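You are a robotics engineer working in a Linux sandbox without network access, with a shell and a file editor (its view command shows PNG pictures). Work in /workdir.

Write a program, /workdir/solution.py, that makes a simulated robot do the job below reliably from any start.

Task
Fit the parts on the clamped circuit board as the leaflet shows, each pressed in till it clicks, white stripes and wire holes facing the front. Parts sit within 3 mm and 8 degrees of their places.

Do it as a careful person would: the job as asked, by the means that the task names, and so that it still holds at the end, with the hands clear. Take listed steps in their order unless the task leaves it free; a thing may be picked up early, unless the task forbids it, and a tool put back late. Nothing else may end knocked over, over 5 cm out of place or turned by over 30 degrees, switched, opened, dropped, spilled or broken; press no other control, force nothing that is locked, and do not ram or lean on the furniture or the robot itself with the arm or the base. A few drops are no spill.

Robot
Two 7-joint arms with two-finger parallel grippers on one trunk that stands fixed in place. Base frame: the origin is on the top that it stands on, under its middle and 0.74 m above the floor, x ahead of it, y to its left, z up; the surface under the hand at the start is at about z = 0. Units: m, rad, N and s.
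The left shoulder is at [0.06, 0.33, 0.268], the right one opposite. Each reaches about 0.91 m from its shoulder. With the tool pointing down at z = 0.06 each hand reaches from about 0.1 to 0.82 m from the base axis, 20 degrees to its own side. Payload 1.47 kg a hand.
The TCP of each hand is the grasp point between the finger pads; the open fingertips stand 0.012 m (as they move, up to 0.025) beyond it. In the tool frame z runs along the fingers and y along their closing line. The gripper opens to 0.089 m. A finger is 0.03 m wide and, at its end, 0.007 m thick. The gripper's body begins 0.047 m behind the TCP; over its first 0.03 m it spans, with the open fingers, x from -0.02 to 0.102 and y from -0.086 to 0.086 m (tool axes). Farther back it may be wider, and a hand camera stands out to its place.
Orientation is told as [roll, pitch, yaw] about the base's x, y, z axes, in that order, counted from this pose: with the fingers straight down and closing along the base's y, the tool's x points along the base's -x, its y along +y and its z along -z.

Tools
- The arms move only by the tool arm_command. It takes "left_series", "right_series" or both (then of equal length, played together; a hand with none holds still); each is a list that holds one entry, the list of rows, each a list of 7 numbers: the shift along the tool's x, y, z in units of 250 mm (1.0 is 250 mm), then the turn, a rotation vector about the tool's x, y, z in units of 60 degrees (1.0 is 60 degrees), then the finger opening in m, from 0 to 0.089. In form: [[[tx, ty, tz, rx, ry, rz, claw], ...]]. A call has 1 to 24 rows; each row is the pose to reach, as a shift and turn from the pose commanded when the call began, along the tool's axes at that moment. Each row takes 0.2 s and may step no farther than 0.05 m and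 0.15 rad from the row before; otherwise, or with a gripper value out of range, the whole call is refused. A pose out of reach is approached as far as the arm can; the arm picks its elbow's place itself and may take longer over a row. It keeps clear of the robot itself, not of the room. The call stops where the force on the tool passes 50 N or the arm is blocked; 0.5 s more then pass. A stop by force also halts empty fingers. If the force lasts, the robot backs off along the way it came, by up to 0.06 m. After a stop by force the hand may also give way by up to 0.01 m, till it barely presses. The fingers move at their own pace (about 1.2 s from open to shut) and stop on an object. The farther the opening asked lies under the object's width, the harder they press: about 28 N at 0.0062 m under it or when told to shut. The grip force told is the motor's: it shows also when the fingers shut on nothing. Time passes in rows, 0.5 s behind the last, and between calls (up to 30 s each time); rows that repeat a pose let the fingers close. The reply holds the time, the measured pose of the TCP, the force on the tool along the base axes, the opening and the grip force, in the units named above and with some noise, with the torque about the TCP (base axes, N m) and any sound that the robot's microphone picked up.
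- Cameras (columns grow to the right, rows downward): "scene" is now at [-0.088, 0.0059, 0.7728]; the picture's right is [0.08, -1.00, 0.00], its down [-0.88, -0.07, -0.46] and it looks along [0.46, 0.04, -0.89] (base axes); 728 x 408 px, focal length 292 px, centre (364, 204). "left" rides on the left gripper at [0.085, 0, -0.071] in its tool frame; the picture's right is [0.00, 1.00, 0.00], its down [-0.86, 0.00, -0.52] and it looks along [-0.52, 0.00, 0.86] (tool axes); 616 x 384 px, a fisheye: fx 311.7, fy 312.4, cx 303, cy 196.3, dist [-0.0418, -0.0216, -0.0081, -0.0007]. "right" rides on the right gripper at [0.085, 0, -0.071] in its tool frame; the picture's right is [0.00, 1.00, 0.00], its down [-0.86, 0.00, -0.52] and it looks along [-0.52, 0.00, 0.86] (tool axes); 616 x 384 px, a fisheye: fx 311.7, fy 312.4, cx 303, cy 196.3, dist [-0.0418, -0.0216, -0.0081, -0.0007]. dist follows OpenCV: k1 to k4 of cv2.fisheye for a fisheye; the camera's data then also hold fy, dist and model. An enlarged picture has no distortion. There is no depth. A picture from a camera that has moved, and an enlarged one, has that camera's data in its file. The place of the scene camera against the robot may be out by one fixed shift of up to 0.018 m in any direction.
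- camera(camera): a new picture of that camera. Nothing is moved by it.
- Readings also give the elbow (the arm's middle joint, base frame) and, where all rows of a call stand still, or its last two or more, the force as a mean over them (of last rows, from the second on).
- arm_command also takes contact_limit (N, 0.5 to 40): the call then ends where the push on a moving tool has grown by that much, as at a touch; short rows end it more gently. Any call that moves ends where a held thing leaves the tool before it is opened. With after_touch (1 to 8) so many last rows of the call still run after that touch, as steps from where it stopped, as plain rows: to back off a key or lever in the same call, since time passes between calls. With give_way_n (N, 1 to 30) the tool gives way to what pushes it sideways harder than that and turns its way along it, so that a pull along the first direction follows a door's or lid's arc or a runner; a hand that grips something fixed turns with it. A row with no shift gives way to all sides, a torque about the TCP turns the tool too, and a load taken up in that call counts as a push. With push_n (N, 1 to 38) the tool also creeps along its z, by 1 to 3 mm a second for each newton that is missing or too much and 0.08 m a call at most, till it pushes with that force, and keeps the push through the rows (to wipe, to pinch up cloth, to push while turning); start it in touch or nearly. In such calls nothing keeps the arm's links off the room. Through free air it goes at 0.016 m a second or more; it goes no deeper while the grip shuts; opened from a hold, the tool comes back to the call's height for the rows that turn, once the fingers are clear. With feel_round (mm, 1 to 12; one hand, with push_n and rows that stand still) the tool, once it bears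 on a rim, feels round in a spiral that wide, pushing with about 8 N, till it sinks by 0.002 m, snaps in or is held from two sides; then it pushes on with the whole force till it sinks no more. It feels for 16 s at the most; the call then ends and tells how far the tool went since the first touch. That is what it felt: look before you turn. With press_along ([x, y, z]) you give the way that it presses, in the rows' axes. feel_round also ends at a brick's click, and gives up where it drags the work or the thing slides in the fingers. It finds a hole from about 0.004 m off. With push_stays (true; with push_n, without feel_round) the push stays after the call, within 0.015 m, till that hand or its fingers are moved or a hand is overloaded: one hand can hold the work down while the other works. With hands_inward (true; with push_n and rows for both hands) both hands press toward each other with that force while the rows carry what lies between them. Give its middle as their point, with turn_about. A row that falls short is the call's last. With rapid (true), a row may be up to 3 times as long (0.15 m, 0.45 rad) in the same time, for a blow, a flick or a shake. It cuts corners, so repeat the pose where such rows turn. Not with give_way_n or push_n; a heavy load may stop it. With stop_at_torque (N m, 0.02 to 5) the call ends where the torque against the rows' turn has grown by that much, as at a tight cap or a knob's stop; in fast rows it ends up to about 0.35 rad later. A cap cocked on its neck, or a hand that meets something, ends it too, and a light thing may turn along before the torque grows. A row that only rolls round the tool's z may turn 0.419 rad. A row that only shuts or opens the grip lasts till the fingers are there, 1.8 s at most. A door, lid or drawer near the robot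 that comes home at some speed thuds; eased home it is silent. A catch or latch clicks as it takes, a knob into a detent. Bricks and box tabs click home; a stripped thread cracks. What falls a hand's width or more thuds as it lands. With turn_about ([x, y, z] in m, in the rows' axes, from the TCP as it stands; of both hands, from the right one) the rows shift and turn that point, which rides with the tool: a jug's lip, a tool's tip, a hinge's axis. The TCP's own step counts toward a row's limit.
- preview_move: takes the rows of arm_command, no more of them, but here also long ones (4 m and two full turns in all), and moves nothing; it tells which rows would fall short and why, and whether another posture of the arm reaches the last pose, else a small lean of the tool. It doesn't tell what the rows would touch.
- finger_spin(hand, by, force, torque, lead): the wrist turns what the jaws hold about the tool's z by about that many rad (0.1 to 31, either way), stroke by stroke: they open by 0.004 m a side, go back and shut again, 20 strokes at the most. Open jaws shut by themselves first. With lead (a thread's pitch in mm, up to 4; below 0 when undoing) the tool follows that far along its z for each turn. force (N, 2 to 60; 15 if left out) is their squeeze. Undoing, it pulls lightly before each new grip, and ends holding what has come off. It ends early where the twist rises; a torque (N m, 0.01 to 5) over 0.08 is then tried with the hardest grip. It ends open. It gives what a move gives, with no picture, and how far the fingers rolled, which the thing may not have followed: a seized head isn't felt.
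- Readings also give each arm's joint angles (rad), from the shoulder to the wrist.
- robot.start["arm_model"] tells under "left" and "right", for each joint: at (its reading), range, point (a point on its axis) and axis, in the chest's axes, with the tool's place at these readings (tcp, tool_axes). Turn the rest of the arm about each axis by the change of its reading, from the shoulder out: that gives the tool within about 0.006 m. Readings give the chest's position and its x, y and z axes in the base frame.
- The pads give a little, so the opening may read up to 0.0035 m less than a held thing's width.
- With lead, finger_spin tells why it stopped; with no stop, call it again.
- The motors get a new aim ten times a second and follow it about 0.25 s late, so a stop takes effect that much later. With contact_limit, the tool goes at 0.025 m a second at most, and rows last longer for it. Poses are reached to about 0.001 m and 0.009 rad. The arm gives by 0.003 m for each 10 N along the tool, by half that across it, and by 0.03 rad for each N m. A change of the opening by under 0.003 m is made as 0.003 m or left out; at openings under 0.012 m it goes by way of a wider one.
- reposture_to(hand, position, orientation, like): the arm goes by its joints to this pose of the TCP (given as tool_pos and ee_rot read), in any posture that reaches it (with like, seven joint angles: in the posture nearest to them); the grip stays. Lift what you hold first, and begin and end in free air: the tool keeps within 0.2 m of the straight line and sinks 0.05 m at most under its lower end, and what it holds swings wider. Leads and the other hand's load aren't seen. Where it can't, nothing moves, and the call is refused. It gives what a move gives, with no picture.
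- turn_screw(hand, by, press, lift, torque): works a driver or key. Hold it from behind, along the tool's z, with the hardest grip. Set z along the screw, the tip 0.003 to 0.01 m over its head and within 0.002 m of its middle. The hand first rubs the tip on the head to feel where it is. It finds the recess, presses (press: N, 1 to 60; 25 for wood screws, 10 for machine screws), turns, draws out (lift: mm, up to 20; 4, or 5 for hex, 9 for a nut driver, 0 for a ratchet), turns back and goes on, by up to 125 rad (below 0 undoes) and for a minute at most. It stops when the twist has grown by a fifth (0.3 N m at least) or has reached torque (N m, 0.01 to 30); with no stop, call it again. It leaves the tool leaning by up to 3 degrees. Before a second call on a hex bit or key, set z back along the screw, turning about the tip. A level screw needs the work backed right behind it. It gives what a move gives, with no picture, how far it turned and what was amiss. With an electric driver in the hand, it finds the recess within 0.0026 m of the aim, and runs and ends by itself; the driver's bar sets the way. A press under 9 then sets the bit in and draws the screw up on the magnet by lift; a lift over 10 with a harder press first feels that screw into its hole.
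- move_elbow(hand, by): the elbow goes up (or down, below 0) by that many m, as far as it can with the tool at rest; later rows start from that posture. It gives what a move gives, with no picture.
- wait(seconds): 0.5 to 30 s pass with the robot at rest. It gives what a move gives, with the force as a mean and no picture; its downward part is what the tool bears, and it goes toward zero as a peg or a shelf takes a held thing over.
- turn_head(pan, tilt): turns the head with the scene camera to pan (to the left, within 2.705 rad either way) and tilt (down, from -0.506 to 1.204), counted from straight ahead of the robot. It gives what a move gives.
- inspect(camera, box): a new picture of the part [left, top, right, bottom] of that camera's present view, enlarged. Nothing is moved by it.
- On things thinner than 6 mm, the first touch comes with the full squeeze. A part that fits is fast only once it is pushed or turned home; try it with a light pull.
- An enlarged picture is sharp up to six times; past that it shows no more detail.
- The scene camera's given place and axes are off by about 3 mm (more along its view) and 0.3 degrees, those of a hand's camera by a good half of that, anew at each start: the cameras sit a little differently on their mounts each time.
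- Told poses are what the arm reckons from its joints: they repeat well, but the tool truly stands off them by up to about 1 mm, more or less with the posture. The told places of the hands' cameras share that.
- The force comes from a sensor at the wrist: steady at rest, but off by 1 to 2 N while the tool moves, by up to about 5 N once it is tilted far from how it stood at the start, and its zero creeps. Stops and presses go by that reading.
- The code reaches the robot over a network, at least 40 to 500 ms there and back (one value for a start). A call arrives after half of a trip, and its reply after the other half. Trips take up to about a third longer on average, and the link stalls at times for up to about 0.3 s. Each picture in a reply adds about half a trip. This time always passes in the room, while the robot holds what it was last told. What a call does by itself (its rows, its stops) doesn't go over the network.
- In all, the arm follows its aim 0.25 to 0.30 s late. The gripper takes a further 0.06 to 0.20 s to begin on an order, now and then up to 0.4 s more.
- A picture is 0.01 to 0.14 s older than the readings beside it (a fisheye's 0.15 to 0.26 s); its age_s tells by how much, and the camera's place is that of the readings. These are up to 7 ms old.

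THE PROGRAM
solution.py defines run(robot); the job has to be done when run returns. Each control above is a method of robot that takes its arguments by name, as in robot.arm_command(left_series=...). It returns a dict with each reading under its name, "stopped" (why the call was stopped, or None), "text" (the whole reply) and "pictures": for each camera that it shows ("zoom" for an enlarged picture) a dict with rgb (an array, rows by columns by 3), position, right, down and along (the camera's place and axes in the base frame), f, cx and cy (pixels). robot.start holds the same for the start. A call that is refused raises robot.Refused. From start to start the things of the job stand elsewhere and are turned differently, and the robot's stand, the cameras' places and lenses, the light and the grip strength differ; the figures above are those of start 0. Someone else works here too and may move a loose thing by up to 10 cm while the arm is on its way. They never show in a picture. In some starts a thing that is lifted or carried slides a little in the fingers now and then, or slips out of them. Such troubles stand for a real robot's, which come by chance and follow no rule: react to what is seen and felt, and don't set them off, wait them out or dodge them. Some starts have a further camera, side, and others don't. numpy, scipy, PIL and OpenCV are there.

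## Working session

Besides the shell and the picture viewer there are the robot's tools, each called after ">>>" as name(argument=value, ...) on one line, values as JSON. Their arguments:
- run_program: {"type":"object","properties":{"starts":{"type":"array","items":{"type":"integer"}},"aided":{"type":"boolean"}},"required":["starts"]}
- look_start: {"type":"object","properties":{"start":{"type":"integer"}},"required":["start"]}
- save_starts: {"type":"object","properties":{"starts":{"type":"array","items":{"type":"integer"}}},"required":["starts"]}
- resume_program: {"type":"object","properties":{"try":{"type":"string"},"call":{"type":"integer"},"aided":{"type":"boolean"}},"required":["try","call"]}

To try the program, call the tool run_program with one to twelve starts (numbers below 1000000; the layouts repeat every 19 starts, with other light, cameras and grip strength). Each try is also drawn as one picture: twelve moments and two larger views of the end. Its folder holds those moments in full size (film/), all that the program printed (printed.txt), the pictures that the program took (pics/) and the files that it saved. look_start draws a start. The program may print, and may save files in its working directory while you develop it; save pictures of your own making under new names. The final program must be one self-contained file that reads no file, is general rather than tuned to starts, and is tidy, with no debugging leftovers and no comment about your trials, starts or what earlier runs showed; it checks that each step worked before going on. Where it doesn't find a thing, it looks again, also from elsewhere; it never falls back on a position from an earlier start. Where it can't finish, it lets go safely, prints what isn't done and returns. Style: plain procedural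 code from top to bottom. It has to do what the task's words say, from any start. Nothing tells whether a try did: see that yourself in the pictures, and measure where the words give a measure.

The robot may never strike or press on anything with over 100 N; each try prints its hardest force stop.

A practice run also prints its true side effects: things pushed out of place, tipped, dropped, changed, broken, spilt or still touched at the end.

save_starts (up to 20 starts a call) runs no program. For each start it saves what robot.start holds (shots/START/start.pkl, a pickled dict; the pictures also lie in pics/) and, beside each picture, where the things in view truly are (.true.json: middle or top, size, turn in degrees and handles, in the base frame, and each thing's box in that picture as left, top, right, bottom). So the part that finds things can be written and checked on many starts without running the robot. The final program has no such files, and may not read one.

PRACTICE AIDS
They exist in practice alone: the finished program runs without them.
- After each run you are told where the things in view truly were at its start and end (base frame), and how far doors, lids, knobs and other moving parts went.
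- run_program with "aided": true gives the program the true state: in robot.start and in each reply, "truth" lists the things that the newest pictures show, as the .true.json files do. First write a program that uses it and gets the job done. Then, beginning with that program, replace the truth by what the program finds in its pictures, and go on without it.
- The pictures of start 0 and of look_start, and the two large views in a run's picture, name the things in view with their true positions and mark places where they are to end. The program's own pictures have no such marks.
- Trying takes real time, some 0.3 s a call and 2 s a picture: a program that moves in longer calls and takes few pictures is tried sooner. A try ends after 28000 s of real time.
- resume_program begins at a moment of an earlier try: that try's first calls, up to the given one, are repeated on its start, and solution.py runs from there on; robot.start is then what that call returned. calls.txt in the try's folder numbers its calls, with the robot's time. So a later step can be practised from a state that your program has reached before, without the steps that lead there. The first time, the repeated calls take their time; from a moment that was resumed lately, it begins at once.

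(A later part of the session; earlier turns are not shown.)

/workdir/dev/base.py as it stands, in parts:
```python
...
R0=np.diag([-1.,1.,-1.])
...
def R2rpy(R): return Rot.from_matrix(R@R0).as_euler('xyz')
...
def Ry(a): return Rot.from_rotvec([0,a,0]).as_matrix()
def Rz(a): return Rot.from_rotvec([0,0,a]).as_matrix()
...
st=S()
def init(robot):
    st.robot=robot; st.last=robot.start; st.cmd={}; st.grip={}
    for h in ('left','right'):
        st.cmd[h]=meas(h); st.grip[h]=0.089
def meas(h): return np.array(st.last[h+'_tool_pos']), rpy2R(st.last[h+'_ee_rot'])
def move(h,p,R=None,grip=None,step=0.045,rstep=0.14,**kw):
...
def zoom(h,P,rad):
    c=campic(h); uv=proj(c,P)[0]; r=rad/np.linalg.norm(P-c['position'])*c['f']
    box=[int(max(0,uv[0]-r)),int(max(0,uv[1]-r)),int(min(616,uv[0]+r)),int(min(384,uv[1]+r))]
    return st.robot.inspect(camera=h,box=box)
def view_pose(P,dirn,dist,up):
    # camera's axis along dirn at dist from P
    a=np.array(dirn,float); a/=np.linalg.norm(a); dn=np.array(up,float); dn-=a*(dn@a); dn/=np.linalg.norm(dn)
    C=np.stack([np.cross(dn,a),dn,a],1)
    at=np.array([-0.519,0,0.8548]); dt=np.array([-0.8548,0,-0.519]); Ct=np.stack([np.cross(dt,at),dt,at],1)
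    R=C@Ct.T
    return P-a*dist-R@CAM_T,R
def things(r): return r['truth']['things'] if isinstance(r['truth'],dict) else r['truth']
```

View /tmp/a.png

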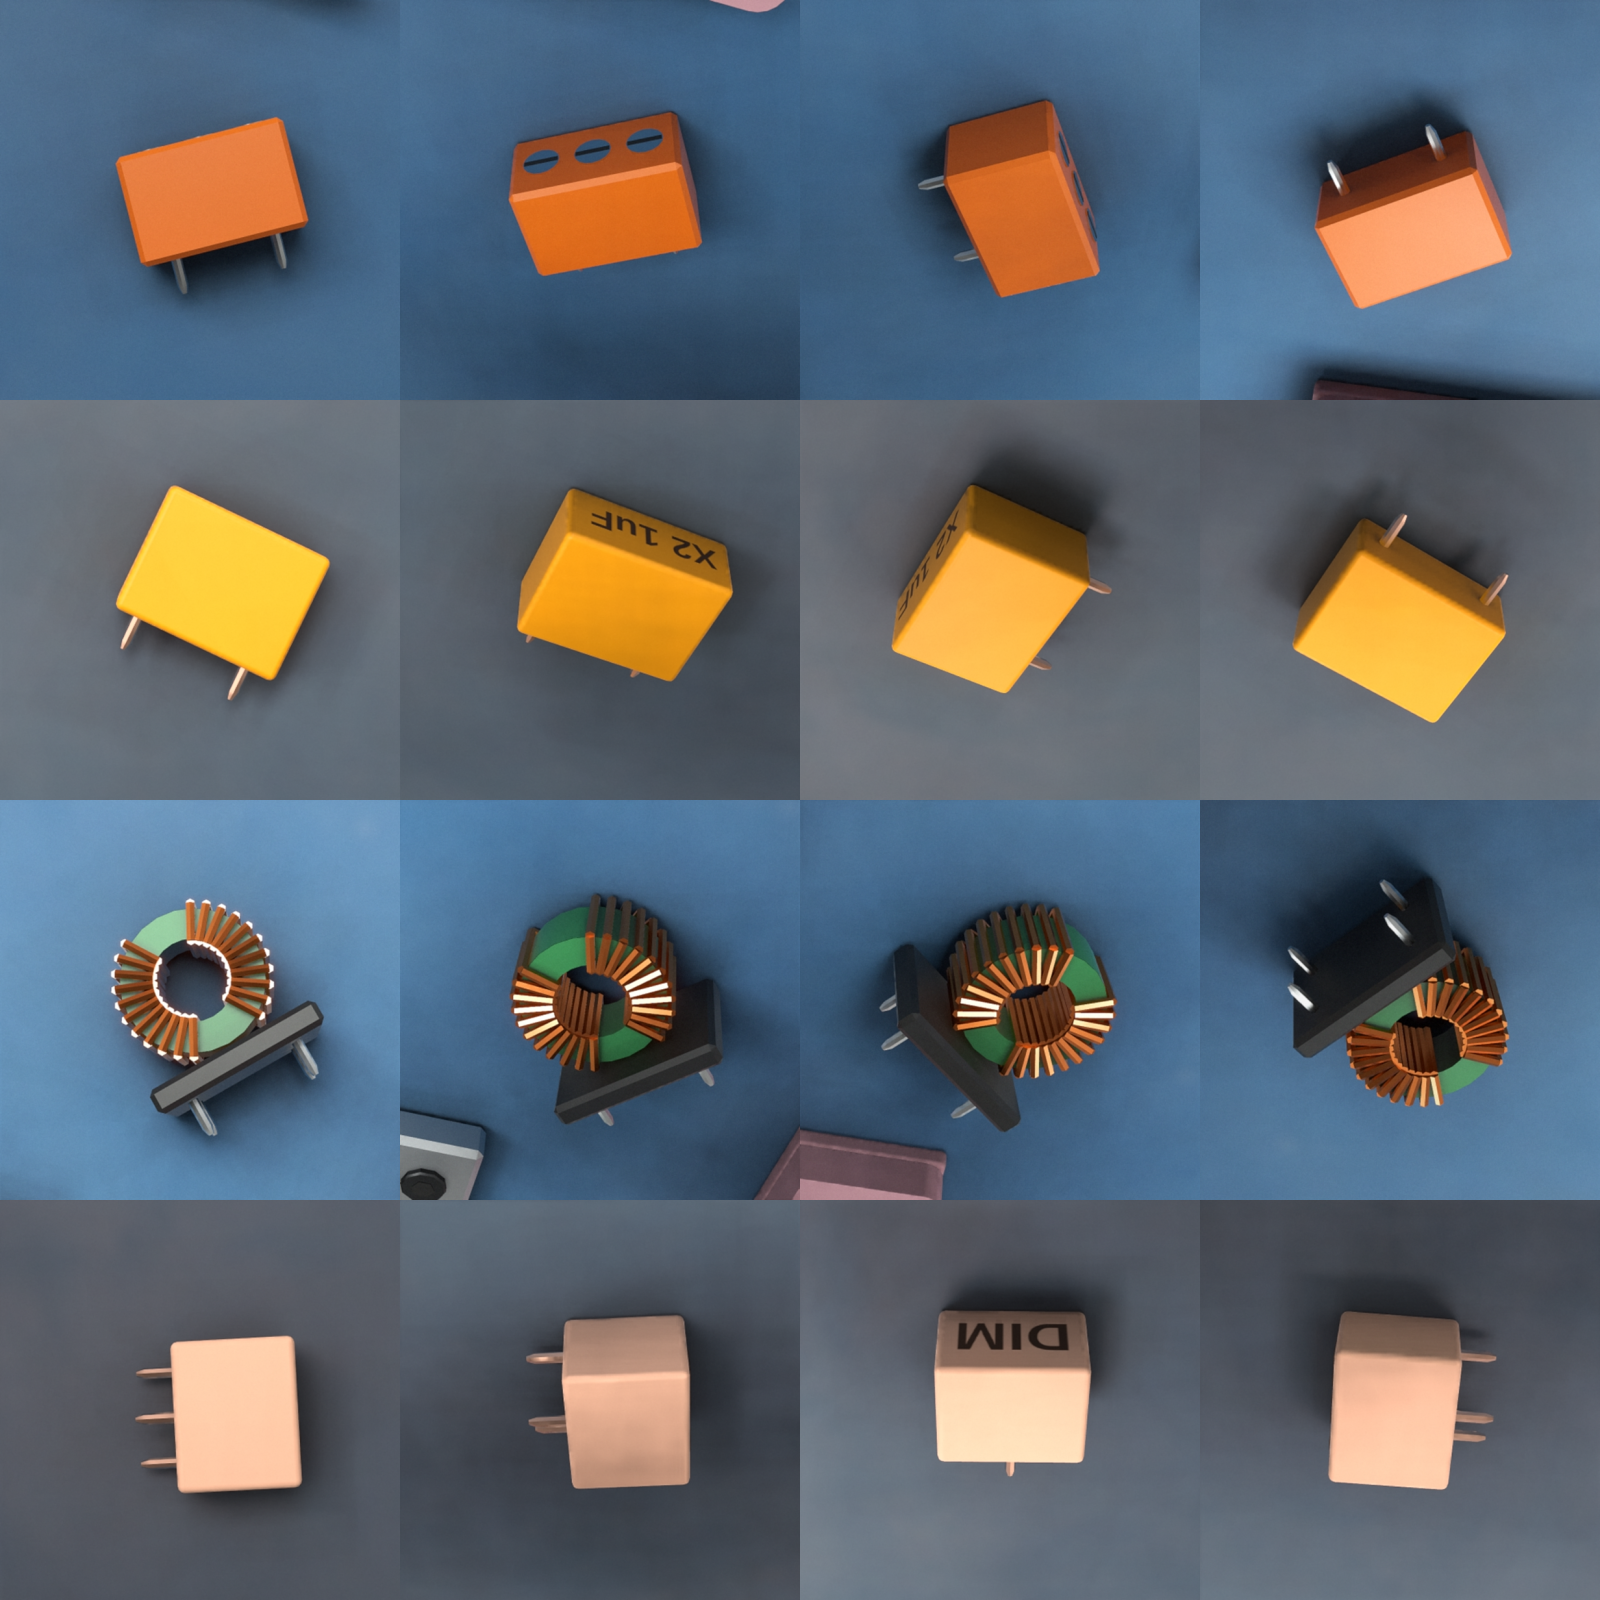

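View /tmp/b.png

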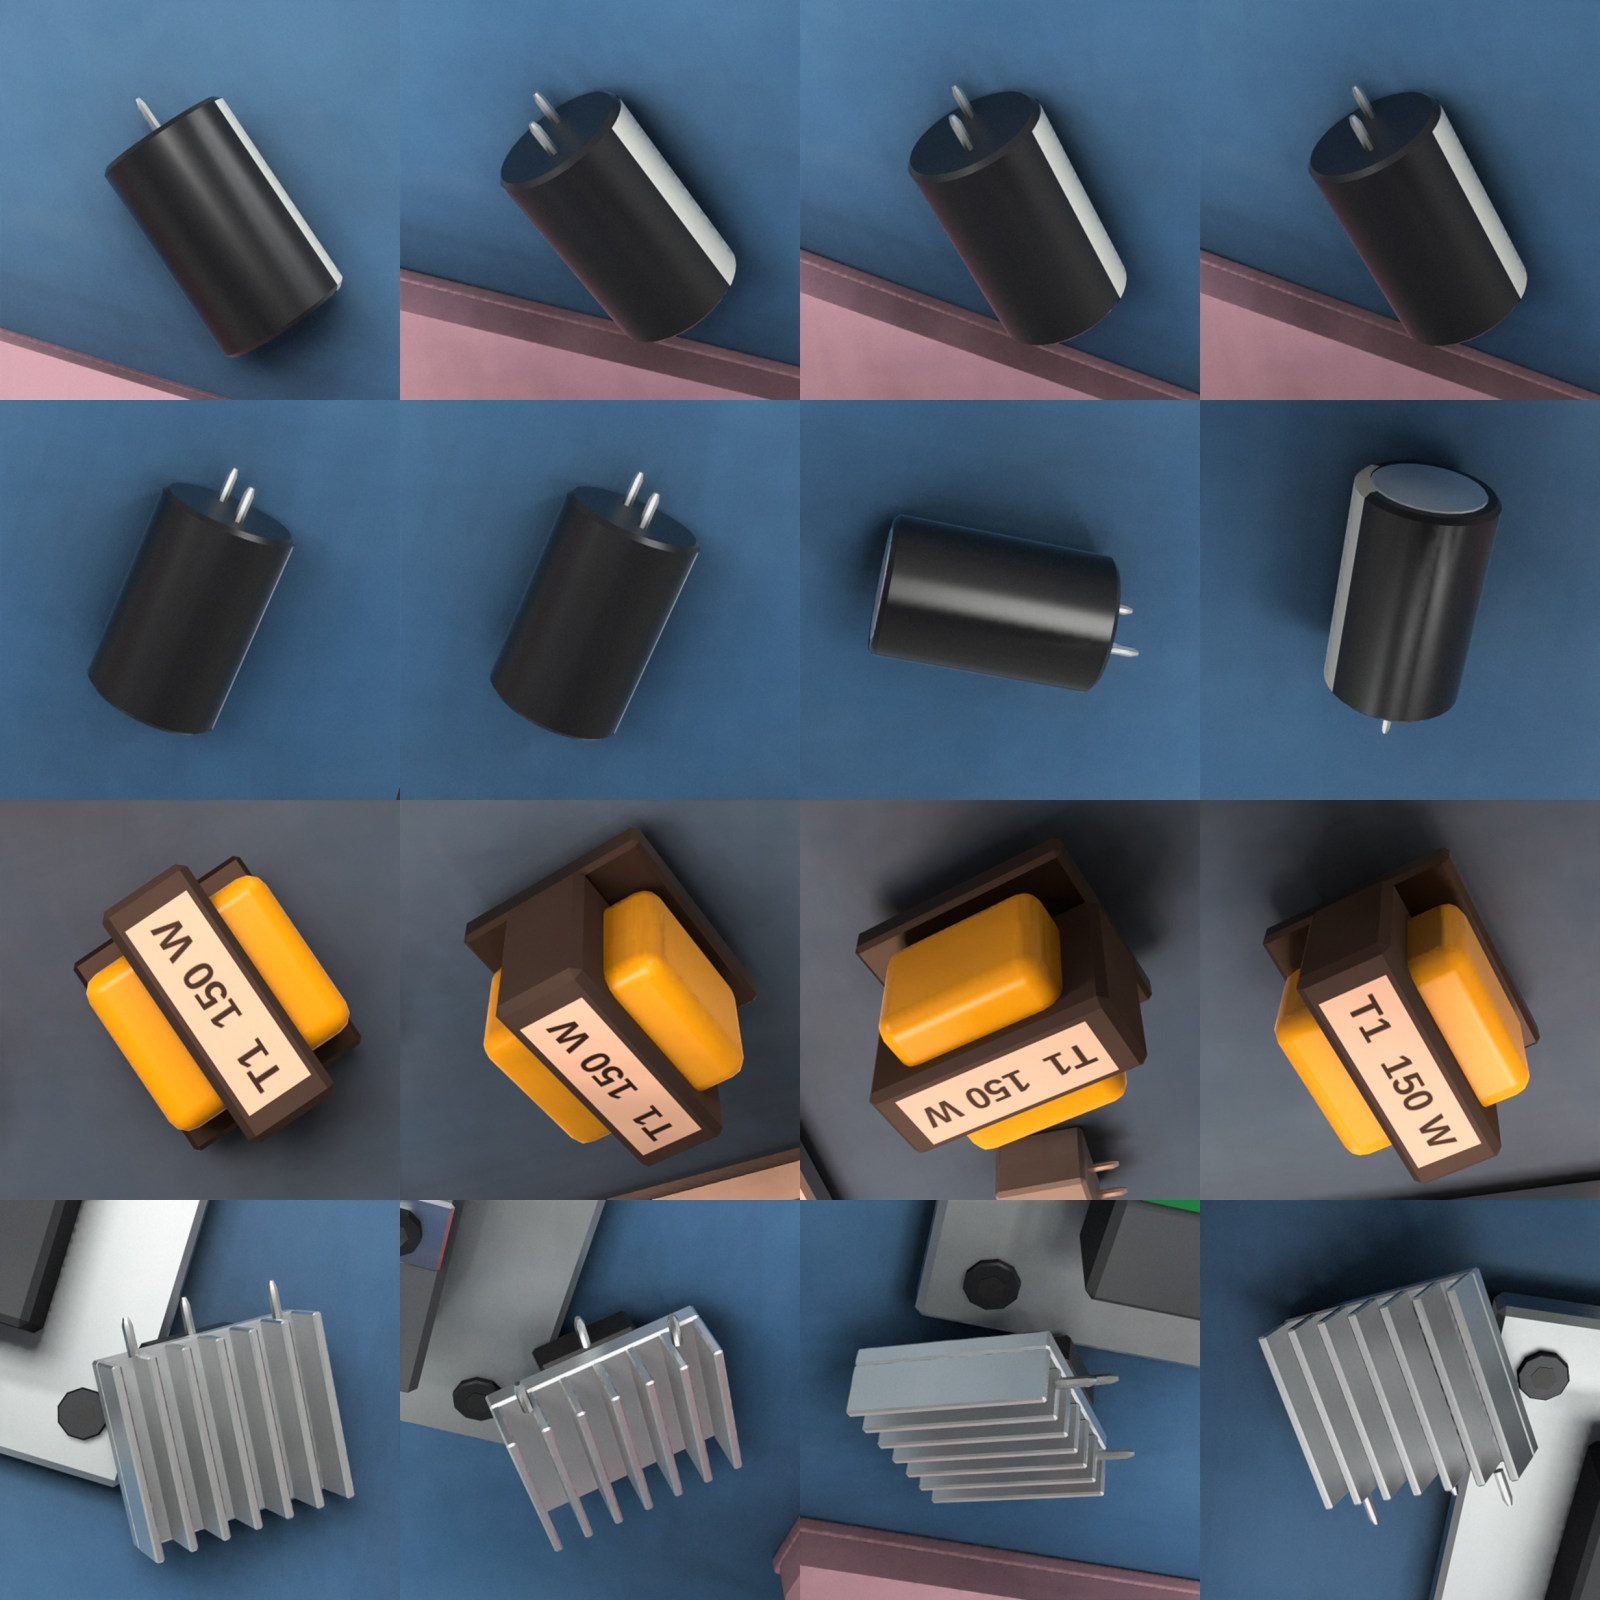

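View /tmp/c.png

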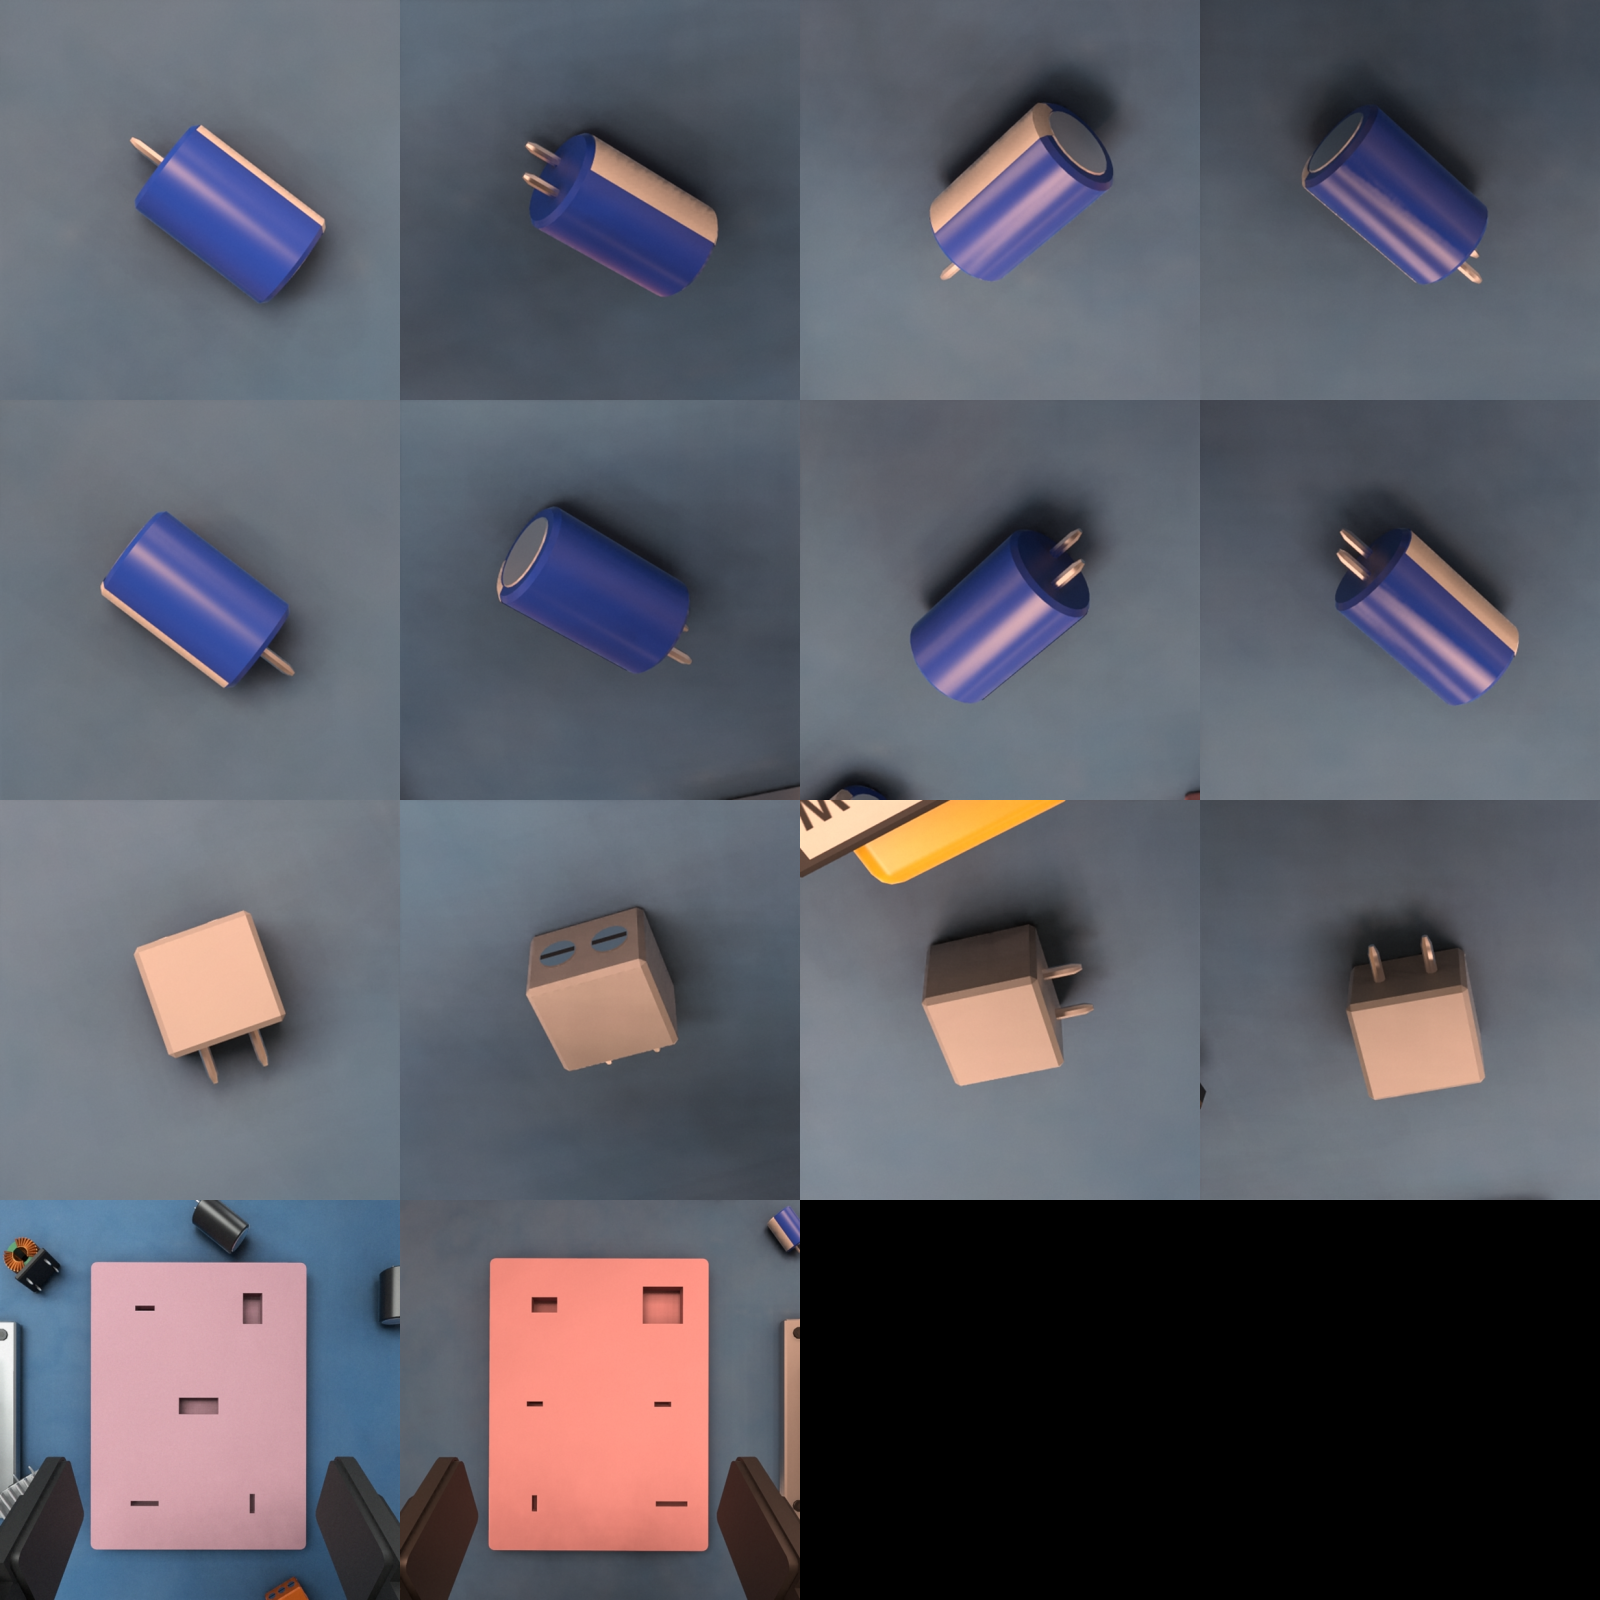

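View /tmp/d.png

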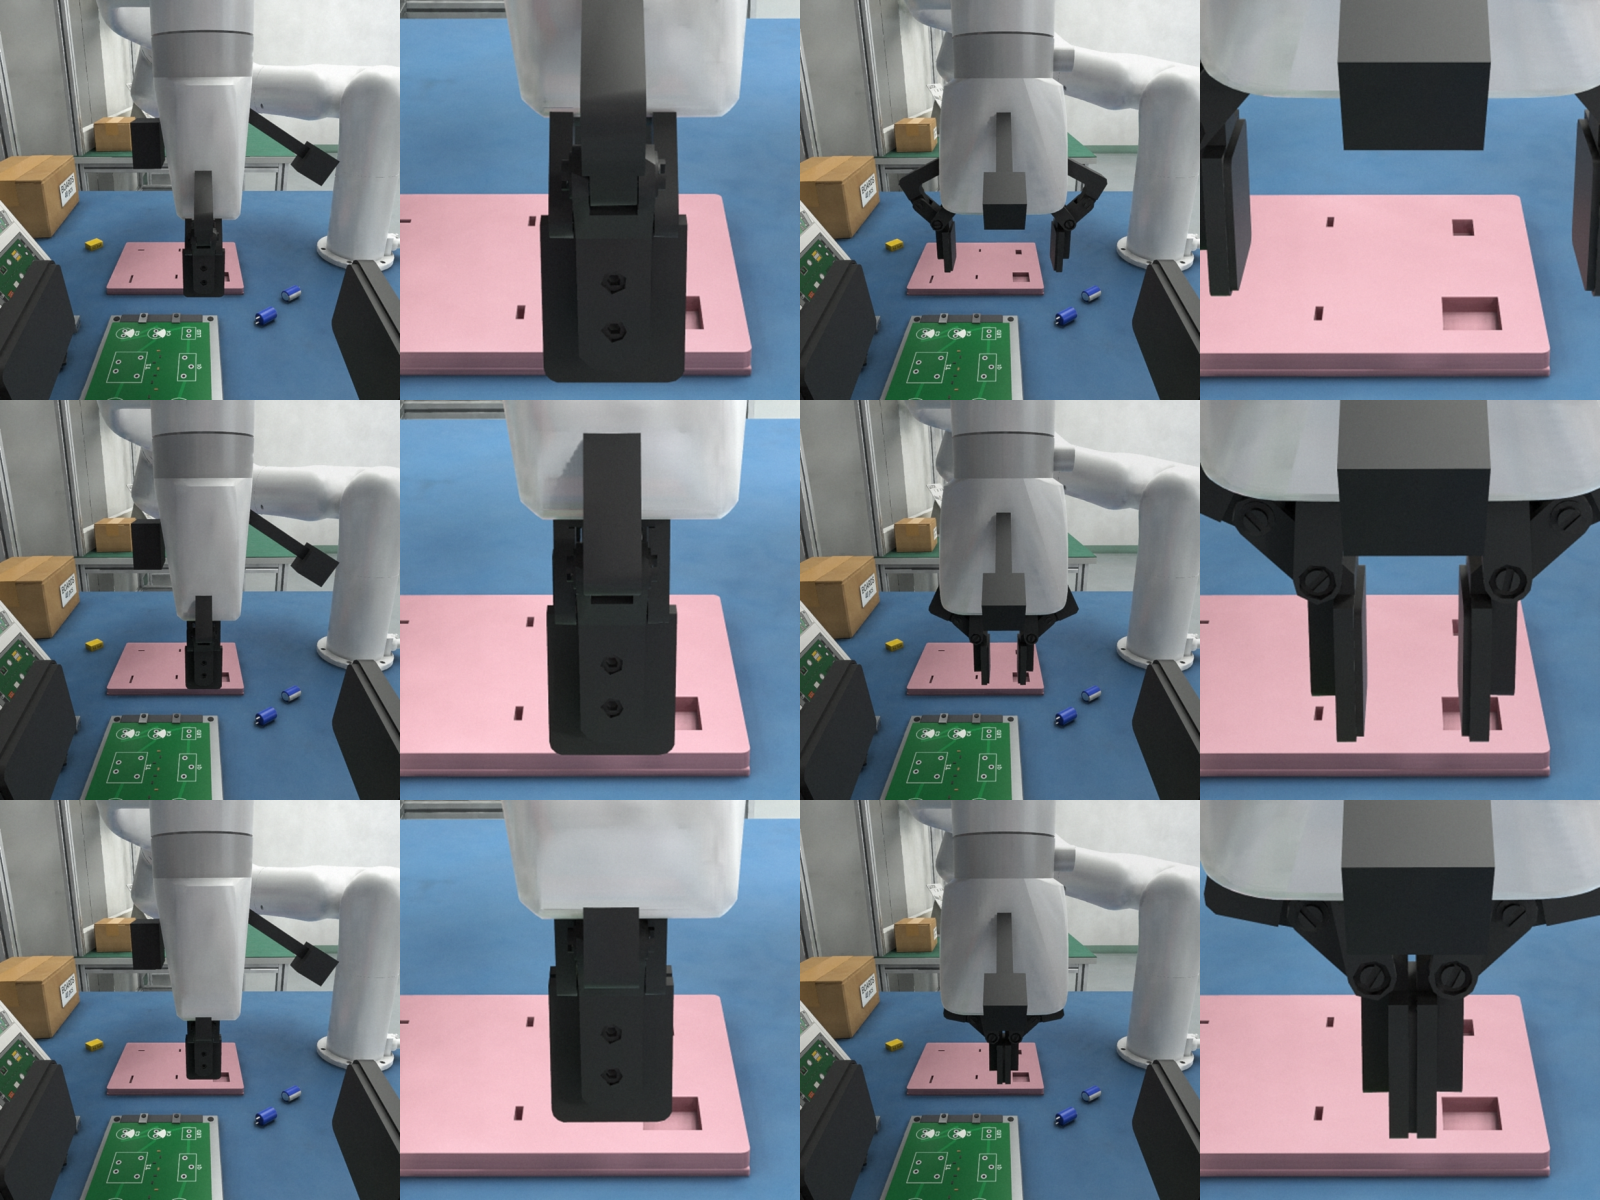

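```bash
cd /workdir; cat > dev/kin0.py <<'EOF'
def skew(v):
    return np.array([[0,-v[2],v[1]],[v[2],0,-v[0]],[-v[1],v[0],0.]])
def load_arm(start,h):
    m=start['arm_model'][h]; c=np.array(start['chest position']); A=np.array(start['chest axes']).T
    ax=np.array(m['axis'])@A.T; ax/=np.linalg.norm(ax,axis=1)[:,None]
    K=np.array([skew(a) for a in ax])
    return dict(at=np.array(m['at']),lim=np.array(m['range']),pt=np.array(m['point'])@A.T+c,ax=ax,K=K,K2=K@K,
                tcp=A@m['tcp']+c,R=Rot.from_matrix(A@np.array(m['tool_axes']).T).as_matrix())
def fk(arm,q):
    q=np.atleast_2d(q); d=q-arm['at']; n=len(q)
    R=np.tile(np.eye(3),(n,1,1)); t=np.zeros((n,3)); P=np.zeros((n,7,3)); A=np.zeros((n,7,3))
    for j in range(7):
        P[:,j]=R@arm['pt'][j]+t; A[:,j]=R@arm['ax'][j]
        R=R@(np.eye(3)+np.sin(d[:,j])[:,None,None]*arm['K'][j]+(1-np.cos(d[:,j]))[:,None,None]*arm['K2'][j])
        t=P[:,j]-R@arm['pt'][j]
    return R@arm['tcp']+t,R@arm['R'],P,A
def ik(arm,p,R,q,it=60,null=True):
    q=np.array(np.atleast_2d(q),float); lo,hi=arm['lim'].T
    for k in range(it):
        pc,Rc,P,A=fk(arm,q)
        e=np.hstack([p-pc,0.3*Rot.from_matrix(R@Rc.transpose(0,2,1)).as_rotvec()])
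        J=np.concatenate([np.cross(A,pc[:,None]-P),0.3*A],2).transpose(0,2,1)
        Ji=J.transpose(0,2,1)@np.linalg.inv(J@J.transpose(0,2,1)+2e-4*np.eye(6))
        g=np.zeros_like(q)
        if null and k<it-10:
            g=np.maximum(0,lo+0.5-q)*1.0-np.maximum(0,q-hi+0.5)*1.0; g[:,2]-=0.15*q[:,2]; g[:,4]-=0.03*q[:,4]
        dq=g+(Ji@(e-(J@g[...,None])[...,0])[...,None])[...,0]
        dq*=np.minimum(1,0.4/(np.abs(dq).max(1,keepdims=True)+1e-9))
        q=np.clip(q+dq,lo+0.03,hi-0.03)
    return q,np.linalg.norm(e,axis=1)
SEEDS=np.array([[a,0,0,2,c,1.3,b] for a in(-0.5,0.8) for b in(-2.4,0,2.4) for c in (0,)])
def solve(arm,p,R):
    q,e=ik(arm,p,R,SEEDS); lo,hi=arm['lim'].T
    marg=np.minimum(q-lo,hi-q).min(1); c=(e>1e-3)*100-np.minimum(marg,0.5)*4+0.3*np.abs(q[:,2])+0.1*np.abs(q[:,4])
    i=np.argmin(c); return q[i],e[i]<1e-3,marg[i]
EOF
cat > /tmp/t.py <<'EOF'
exec(open('dev/base.py').read()); exec(open('dev/kin0.py').read())
np.set_printoptions(precision=2,suppress=True,linewidth=200)
s=pickle.load(open('shots/0/start.pkl','rb')); arms={h:load_arm(s,h) for h in('left','right')}
s2=pickle.load(open('shots/5/start.pkl','rb'))
for h in arms:
    p,R,P,A=fk(arms[h],s2[h+'_joint angles']); print(p,s2[h+'_tool_pos'])
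a=arms['left']
for q4 in (0,1,2,2.6,2.9,3.15):
    p,R,P,A=fk(a,[0,0,0,q4,0,0,0]); print(q4,np.linalg.norm(P[0,5]-P[0,1]))
print(P[0],A[0],p,R)
t=time.time()
# handover: A left; plane azimuth
for x in(0.15,0.2,0.25,0.3):
  for ta in (15,30,45,60):
    for az in (0,0.5):
      out=[]
      a_=np.radians(ta); b_=np.radians(90-ta)
      c=np.array([x,0,0.08])
      Q=Rz(az)
      zA=Q@np.array([0,-np.sin(a_),-np.cos(a_)]); zB=Q@np.array([0,np.sin(b_),-np.cos(b_)])
      for sgn in (1,-1):
        xA=sgn*zB; RA=np.stack([xA,np.cross(zA,xA),zA],1)
        q,ok,m=solve(arms['left'],c-zA*0.018,RA); out.append((ok,round(m,2),q))
      xB=zA; RB=np.stack([xB,np.cross(zB,xB),zB],1)
      q,ok,m=solve(arms['right'],c-zB*0.024,RB); out.append((ok,round(m,2),q))
      print(x,ta,az,*[f'{o[0]} {o[1]} {o[2]}' for o in out])
print(time.time()-t)
EOF
python3 /tmp/t.py
```

```text
[[0.47 0.44 0.24]] [0.4669, 0.4392, 0.2445]
[[ 0.39 -0.07  0.32]] [0.3852, -0.0715, 0.3221]
0 0.6359717079266581
1 0.6200569149470927
2 0.45369093794017873
2.6 0.2981708010455263
2.9 0.2108240217592625
3.15 0.13672829452783314
[[0.06 0.33 0.27]
 [0.06 0.33 0.27]
 [0.06 0.33 0.56]
 [0.11 0.33 0.56]
 [0.19 0.33 0.22]
 [0.19 0.33 0.22]
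 [0.26 0.33 0.12]] [[ 0.    0.   -1.  ]
 [-0.    1.    0.  ]
 [ 0.   -0.   -1.  ]
 [-0.    1.   -0.  ]
 [ 0.01  0.    1.  ]
 [-0.    1.   -0.  ]
 [ 0.01 -0.    1.  ]] [[ 0.26  0.33 -0.03]] [[[ 1.    0.   -0.01]
  [ 0.   -1.    0.  ]
  [-0.01 -0.   -1.  ]]]
0.15 15 0 True 0.26 [ 1.18 -0.35  0.14  2.9   0.34  0.35  2.59] True 0.26 [ 1.28 -0.34  0.02  2.9   0.23  0.34 -0.48] False 0.03 [ 1.28  1.4  -0.25  3.13 -0.43 -1.63 -3.02]
0.15 15 0.5 True 0.26 [ 1.48 -0.35 -0.21  2.9  -0.37  0.35 -2.6 ] True 0.25 [ 1.32 -0.35 -0.01  2.91 -0.2   0.33  0.42] True 0.32 [ 0.53  0.15 -0.01  2.84  1.55  1.31  0.16]
0.15 30 0 True 0.2 [ 1.5  -0.34 -0.    2.96  1.39  0.04  1.68] True 0.21 [ 1.48 -0.34  0.02  2.95  1.4   0.04 -1.47] True 0.05 [ 1.14 -0.39 -0.05  3.11  2.47  0.68  0.28]
0.15 30 0.5 True 0.29 [ 1.77 -0.17  0.02  2.86  1.67 -0.33  2.11] True 0.21 [ 1.08 -0.34  0.01  2.95 -1.42  0.01  1.44] True 0.26 [ 0.72 -0.13  0.    2.9   1.56  1.01  0.44]
0.15 45 0 True 0.23 [ 1.32 -0.36 -0.02  2.93  2.4   0.27  0.53] True 0.22 [ 1.27 -0.36  0.04  2.94  2.38  0.28 -2.58] True 0.21 [ 1.35 -0.4  -0.04  2.95  2.37  0.25  0.56]
0.15 45 0.5 True 0.28 [ 0.45 -0.72  1.45  2.88  2.65  0.18  1.49] True 0.28 [ 0.45 -0.72  1.45  2.88  2.65  0.18 -1.66] True 0.25 [ 0.96 -0.3   0.01  2.91  1.43  0.69  0.8 ]
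0.15 60 0 True 0.07 [ 1.13 -0.35 -0.04  3.09  2.5   0.7   0.26] True 0.16 [ 2.04 -0.63 -1.25  3.    2.65  0.41  2.73] True 0.18 [ 1.36 -0.39  0.12  2.98  1.31  0.09  1.77]
0.15 60 0.5 True 0.18 [ 0.62 -1.35  2.07  2.98  2.86  0.35  2.2 ] True 0.05 [ 1.77 -0.38 -0.36  3.11 -2.57  0.75  2.77] True 0.27 [ 1.15 -0.35  0.01  2.89  1.03  0.48  1.33]
0.2 15 0 True 0.33 [ 1.15 -0.27  0.    2.83  0.31  0.36  2.45] True 0.33 [ 1.15 -0.27 -0.    2.83  0.31  0.36 -0.69] True 0.11 [0.57 0.03 0.01 3.05 2.13 1.27 0.06]
0.2 15 0.5 True 0.32 [ 1.59 -0.31 -0.49  2.84 -0.47  0.34 -2.69] True 0.3 [ 1.16 -0.29  0.01  2.86 -0.08  0.31  0.17] True 0.46 [0.42 0.23 0.   2.7  1.44 1.33 0.21]
0.2 30 0 True 0.27 [ 1.26 -0.29 -0.    2.89  1.32  0.16  1.55] True 0.27 [ 1.26 -0.29 -0.    2.89  1.32  0.16 -1.59] True 0.32 [ 1.99 -1.29 -2.03  2.84 -2.65  0.17 -2.37]
0.2 30 0.5 True 0.28 [ 1.57 -0.18 -0.02  2.88  1.45 -0.24  2.12] True 0.27 [ 1.56 -0.19 -0.    2.89  1.45 -0.24 -1.01] True 0.39 [ 0.59 -0.02  0.    2.77  1.43  1.06  0.45]
0.2 45 0 True 0.26 [ 1.12 -0.3  -0.01  2.9   2.09  0.37  0.68] True 0.26 [ 1.12 -0.3  -0.02  2.9   2.09  0.37 -2.47] True 0.24 [ 1.13 -0.33 -0.03  2.92  2.05  0.36  0.71]
0.2 45 0.5 True 0.29 [ 1.61 -0.33 -0.56  2.87 -2.66  0.27 -0.58] True 0.29 [ 0.29 -0.56  1.25  2.87  2.7   0.26 -2.05] True 0.37 [ 0.79 -0.18  0.    2.79  1.31  0.78  0.77]
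0.2 60 0 True 0.32 [ 2.01 -1.32 -2.04  2.83 -2.65  0.2  -2.38] True 0.29 [ 2.11 -0.76 -1.48  2.87  2.51  0.26  2.66] True 0.24 [ 1.23 -0.33  0.02  2.91  1.24  0.17  1.62]
0.2 60 0.5 True 0.04 [ 1.95  0.71 -0.57  3.12  0.17 -1.53 -2.62] True 0.06 [ 1.57  0.62 -0.22  3.1   0.21 -1.57  0.28] True 0.37 [ 0.97 -0.25  0.01  2.79  0.97  0.57  1.22]
0.25 15 0 True 0.42 [ 1.01 -0.19  0.01  2.74  0.37  0.39  2.26] True 0.42 [ 1.02 -0.19  0.    2.74  0.37  0.39 -0.88] True 0.24 [0.43 0.11 0.02 2.91 1.99 1.26 0.11]
0.25 15 0.5 True 0.28 [ 0.4  -0.26  0.73  2.77  0.48  0.34  2.77] True 0.37 [ 1.04 -0.21  0.    2.79  0.02  0.3  -0.04] True 0.6 [0.34 0.32 0.02 2.55 1.36 1.35 0.28]
0.25 30 0 True 0.36 [ 1.06 -0.21  0.01  2.8   1.26  0.26  1.45] True 0.36 [ 1.06 -0.21  0.    2.8   1.25  0.26 -1.69] True 0.45 [ 2.05 -1.25 -2.02  2.71 -2.49  0.05 -2.48]
0.25 30 0.5 True 0.44 [ 1.19 -0.12  0.14  2.72  1.84 -0.12  1.53] True 0.44 [ 1.17 -0.12  0.16  2.72  1.84 -0.12 -1.61] True 0.53 [ 0.49  0.09 -0.    2.63  1.33  1.1   0.48]
0.25 45 0 True 0.33 [ 0.92 -0.21  0.    2.83  1.88  0.47  0.74] True 0.33 [ 0.92 -0.2  -0.    2.83  1.88  0.47 -2.41] True 0.32 [ 0.92 -0.24 -0.    2.84  1.84  0.47  0.77]
0.25 45 0.5 True 0.29 [ 0.29 -0.3   0.9   2.79  2.76  0.26  0.6 ] True 0.29 [ 0.3  -0.3   0.9   2.79  2.77  0.26 -2.54] True 0.5 [ 0.67 -0.06 -0.    2.66  1.21  0.84  0.75]
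0.25 60 0 True 0.45 [ 2.06 -1.28 -2.03  2.7  -2.48  0.08 -2.5 ] True 0.26 [ 0.66 -0.12  0.04  2.9   2.04  0.85 -2.76] True 0.34 [ 1.04 -0.24  0.01  2.82  1.2   0.27  1.49]
0.25 60 0.5 True 0.1 [ 1.74  0.74 -0.69  3.04 -0.12 -1.56 -2.69] True 0.11 [ 1.    0.57  0.02  3.05 -0.05 -1.52 -0.04] True 0.49 [ 0.84 -0.14 -0.01  2.67  0.91  0.64  1.15]
0.3 15 0 True 0.53 [ 0.9  -0.09  0.    2.63  0.4   0.42  2.12] True 0.53 [ 0.91 -0.09 -0.    2.63  0.4   0.42 -1.02] True 0.38 [ 0.37  0.19 -0.01  2.78  1.89  1.25  0.17]
0.3 15 0.5 True 0.25 [ 0.54 -0.12  0.43  2.69  0.26  0.31  2.8 ] True 0.47 [ 0.94 -0.11  0.    2.69  0.11  0.3  -0.23] True 0.76 [0.27 0.4  0.03 2.4  1.29 1.38 0.34]
0.3 30 0 True 0.47 [ 0.91 -0.11 -0.    2.69  1.18  0.34  1.39] True 0.47 [ 0.91 -0.11 -0.    2.69  1.18  0.34 -1.76] True 0.38 [ 0.56 -0.03 -0.    2.78  1.88  0.88  0.43]
0.3 30 0.5 True 0.46 [ 1.16 -0.08 -0.    2.7   1.55 -0.04  1.66] True 0.5 [ 0.65 -0.01 -0.04  2.66 -1.63 -0.22  1.22] True 0.68 [0.4  0.2  0.02 2.48 1.25 1.14 0.51]
0.3 45 0 True 0.44 [ 0.77 -0.1  -0.    2.72  1.72  0.54  0.77] True 0.44 [ 0.76 -0.1   0.01  2.72  1.72  0.54 -2.37] True 0.42 [ 0.77 -0.12 -0.01  2.73  1.69  0.54  0.79]
0.3 45 0.5 True 0.33 [ 0.69 -0.12  0.28  2.69  2.73  0.24  0.35] True 0.35 [ 0.44 -0.13  0.55  2.69  2.68  0.25 -2.71] True 0.64 [0.57 0.05 0.   2.52 1.12 0.9  0.75]
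0.3 60 0 True 0.39 [ 0.57 -0.01  0.    2.77  1.9   0.88  0.42] True 0.33 [ 0.58 -0.01 -0.    2.77  1.9   0.88 -2.72] True 0.45 [ 0.9  -0.14 -0.    2.71  1.14  0.35  1.42]
0.3 60 0.5 True 0.2 [ 0.81 -0.13  0.06  2.88  2.86  0.67  0.13] True 0.18 [ 0.68  0.53  0.08  2.98 -0.26 -1.38 -0.15] True 0.62 [ 0.72 -0.03  0.    2.54  0.86  0.7   1.1 ]
1.567594051361084
```

```bash
cd /workdir; cat > dev/mot0.py <<'EOF'
def tip(w): return 0.012+np.sqrt(0.055**2-(0.035465-(0.0889-w)/2)**2)-0.042039
def frame(x,z):
    x=np.array(x,float); z=np.array(z,float); return np.stack([x,np.cross(z,x),z],1)
def goto(h,p,R):
    q,ok,m=solve(st.arms[h],np.array(p),R)
    t=time.time()
    try: r=st.robot.reposture_to(hand=h,position=[float(v) for v in p],orientation=[float(v) for v in R2rpy(R)],like=[float(v) for v in q])
    except st.robot.Refused as e:
        print('REFUSED',h,p,q,e); return None
    st.last=r; st.cmd[h]=(np.array(p),R); pm,Rm=meas(h)
    print('goto',h,np.round(p,4),ok,'err',np.round((pm-p)*1000,1),np.round(Rot.from_matrix(Rm@R.T).as_rotvec(),3),'t',r['time_s'],r['stopped'],'dq',np.round(r[h+'_joint angles']-q,2),np.round(q,2),round(time.time()-t,1))
    return r
def grip(h,w):
    st.grip[h]=w
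    r=st.robot.arm_command(**{h+'_series':[[[0,0,0,0,0,0,w]]]}); st.last=r
    print('grip',h,w,r[h+'_width'],r[h+'_grasp_force'],r['left_contact_force'],r['right_contact_force'],r['time_s'],r['stopped']); return r
def tr(r,name):
    for t in things(r):
        if t['name']==name: print('   TRUTH',t['centre'],t['yaw'],t['tilt'])
EOF
cat dev/base.py dev/kin0.py dev/mot0.py > solution.py; cat >> solution.py <<'EOF'
def run(robot):
    init(robot); st.arms={h:load_arm(robot.start,h) for h in('left','right')}
    r=goto('left',[0.3,0.35,0.25],Rz(np.pi/2)@R0); print(r['text'])
    B=np.array([0.37,0,0.02])
    for az,el,d in((0,0.3,0.24),(-1.57,0.3,0.26),(-3.14,0.3,0.24),(1.57,0.3,0.26)):
        p,R=view_pose(B,Rz(az)@np.array([np.sin(el),0,-np.cos(el)]),d,Rz(az)@np.array([1,0,0.]))
        goto('right',p,R)
        zoom('right',B+[0,0.06,0],0.075); zoom('right',B-[0,0.06,0],0.075)
    goto('right',[0.25,-0.25,0.2],Rz(-np.pi/2)@R0)
    c=np.array([0.511,0.345,0.007]); a=np.radians(31); u=np.array([np.cos(a),np.sin(a),0])
    RA=frame(u,[0,0,-1]); pA=c+0.0135*u; pA[2]=0.0015+tip(0.026)
    goto('left',pA+[0,0,0.06],RA); grip('left',0.036)
    zoom('left',c,0.04)
    move('left',pA,step=0.01,contact_limit=8)
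    zoom('left',c,0.04)
    grip('left',0.0)
    r=zoom('left',c,0.04); tr(r,'mains terminal')
    move('left',pA+[0,0,0.08])
    cA=np.array([-0.0165,0,pA[2]-0.007])
    S_=np.array([0.2,0,0.09]); Q=Ry(0.45)
    zA=Q@np.array([0,-1,-1])/2**.5; zB=Q@np.array([0,1,-1])/2**.5
    RA=frame(zB,zA); RB=frame(zA,zB)
    goto('left',S_-RA@cA,RA)
    pB=S_-zB*(0.0005+tip(0.026))
    goto('right',pB-0.05*zB,RB); grip('right',0.036)
    r=zoom('right',S_,0.04); tr(r,'mains terminal')
    r=move('right',pB,step=0.01,contact_limit=6); print(r['text'])
    zoom('right',S_,0.04); zoom('left',S_,0.04)
    grip('right',0.0)
    grip('left',0.04)
    r=zoom('right',S_,0.04); tr(r,'mains terminal')
    move('left',S_-RA@cA-0.05*zA+0.02*zB,step=0.02)
    zoom('left',S_,0.04); r=zoom('right',S_,0.04); tr(r,'mains terminal')
EOF
```

```text
(no output)
```

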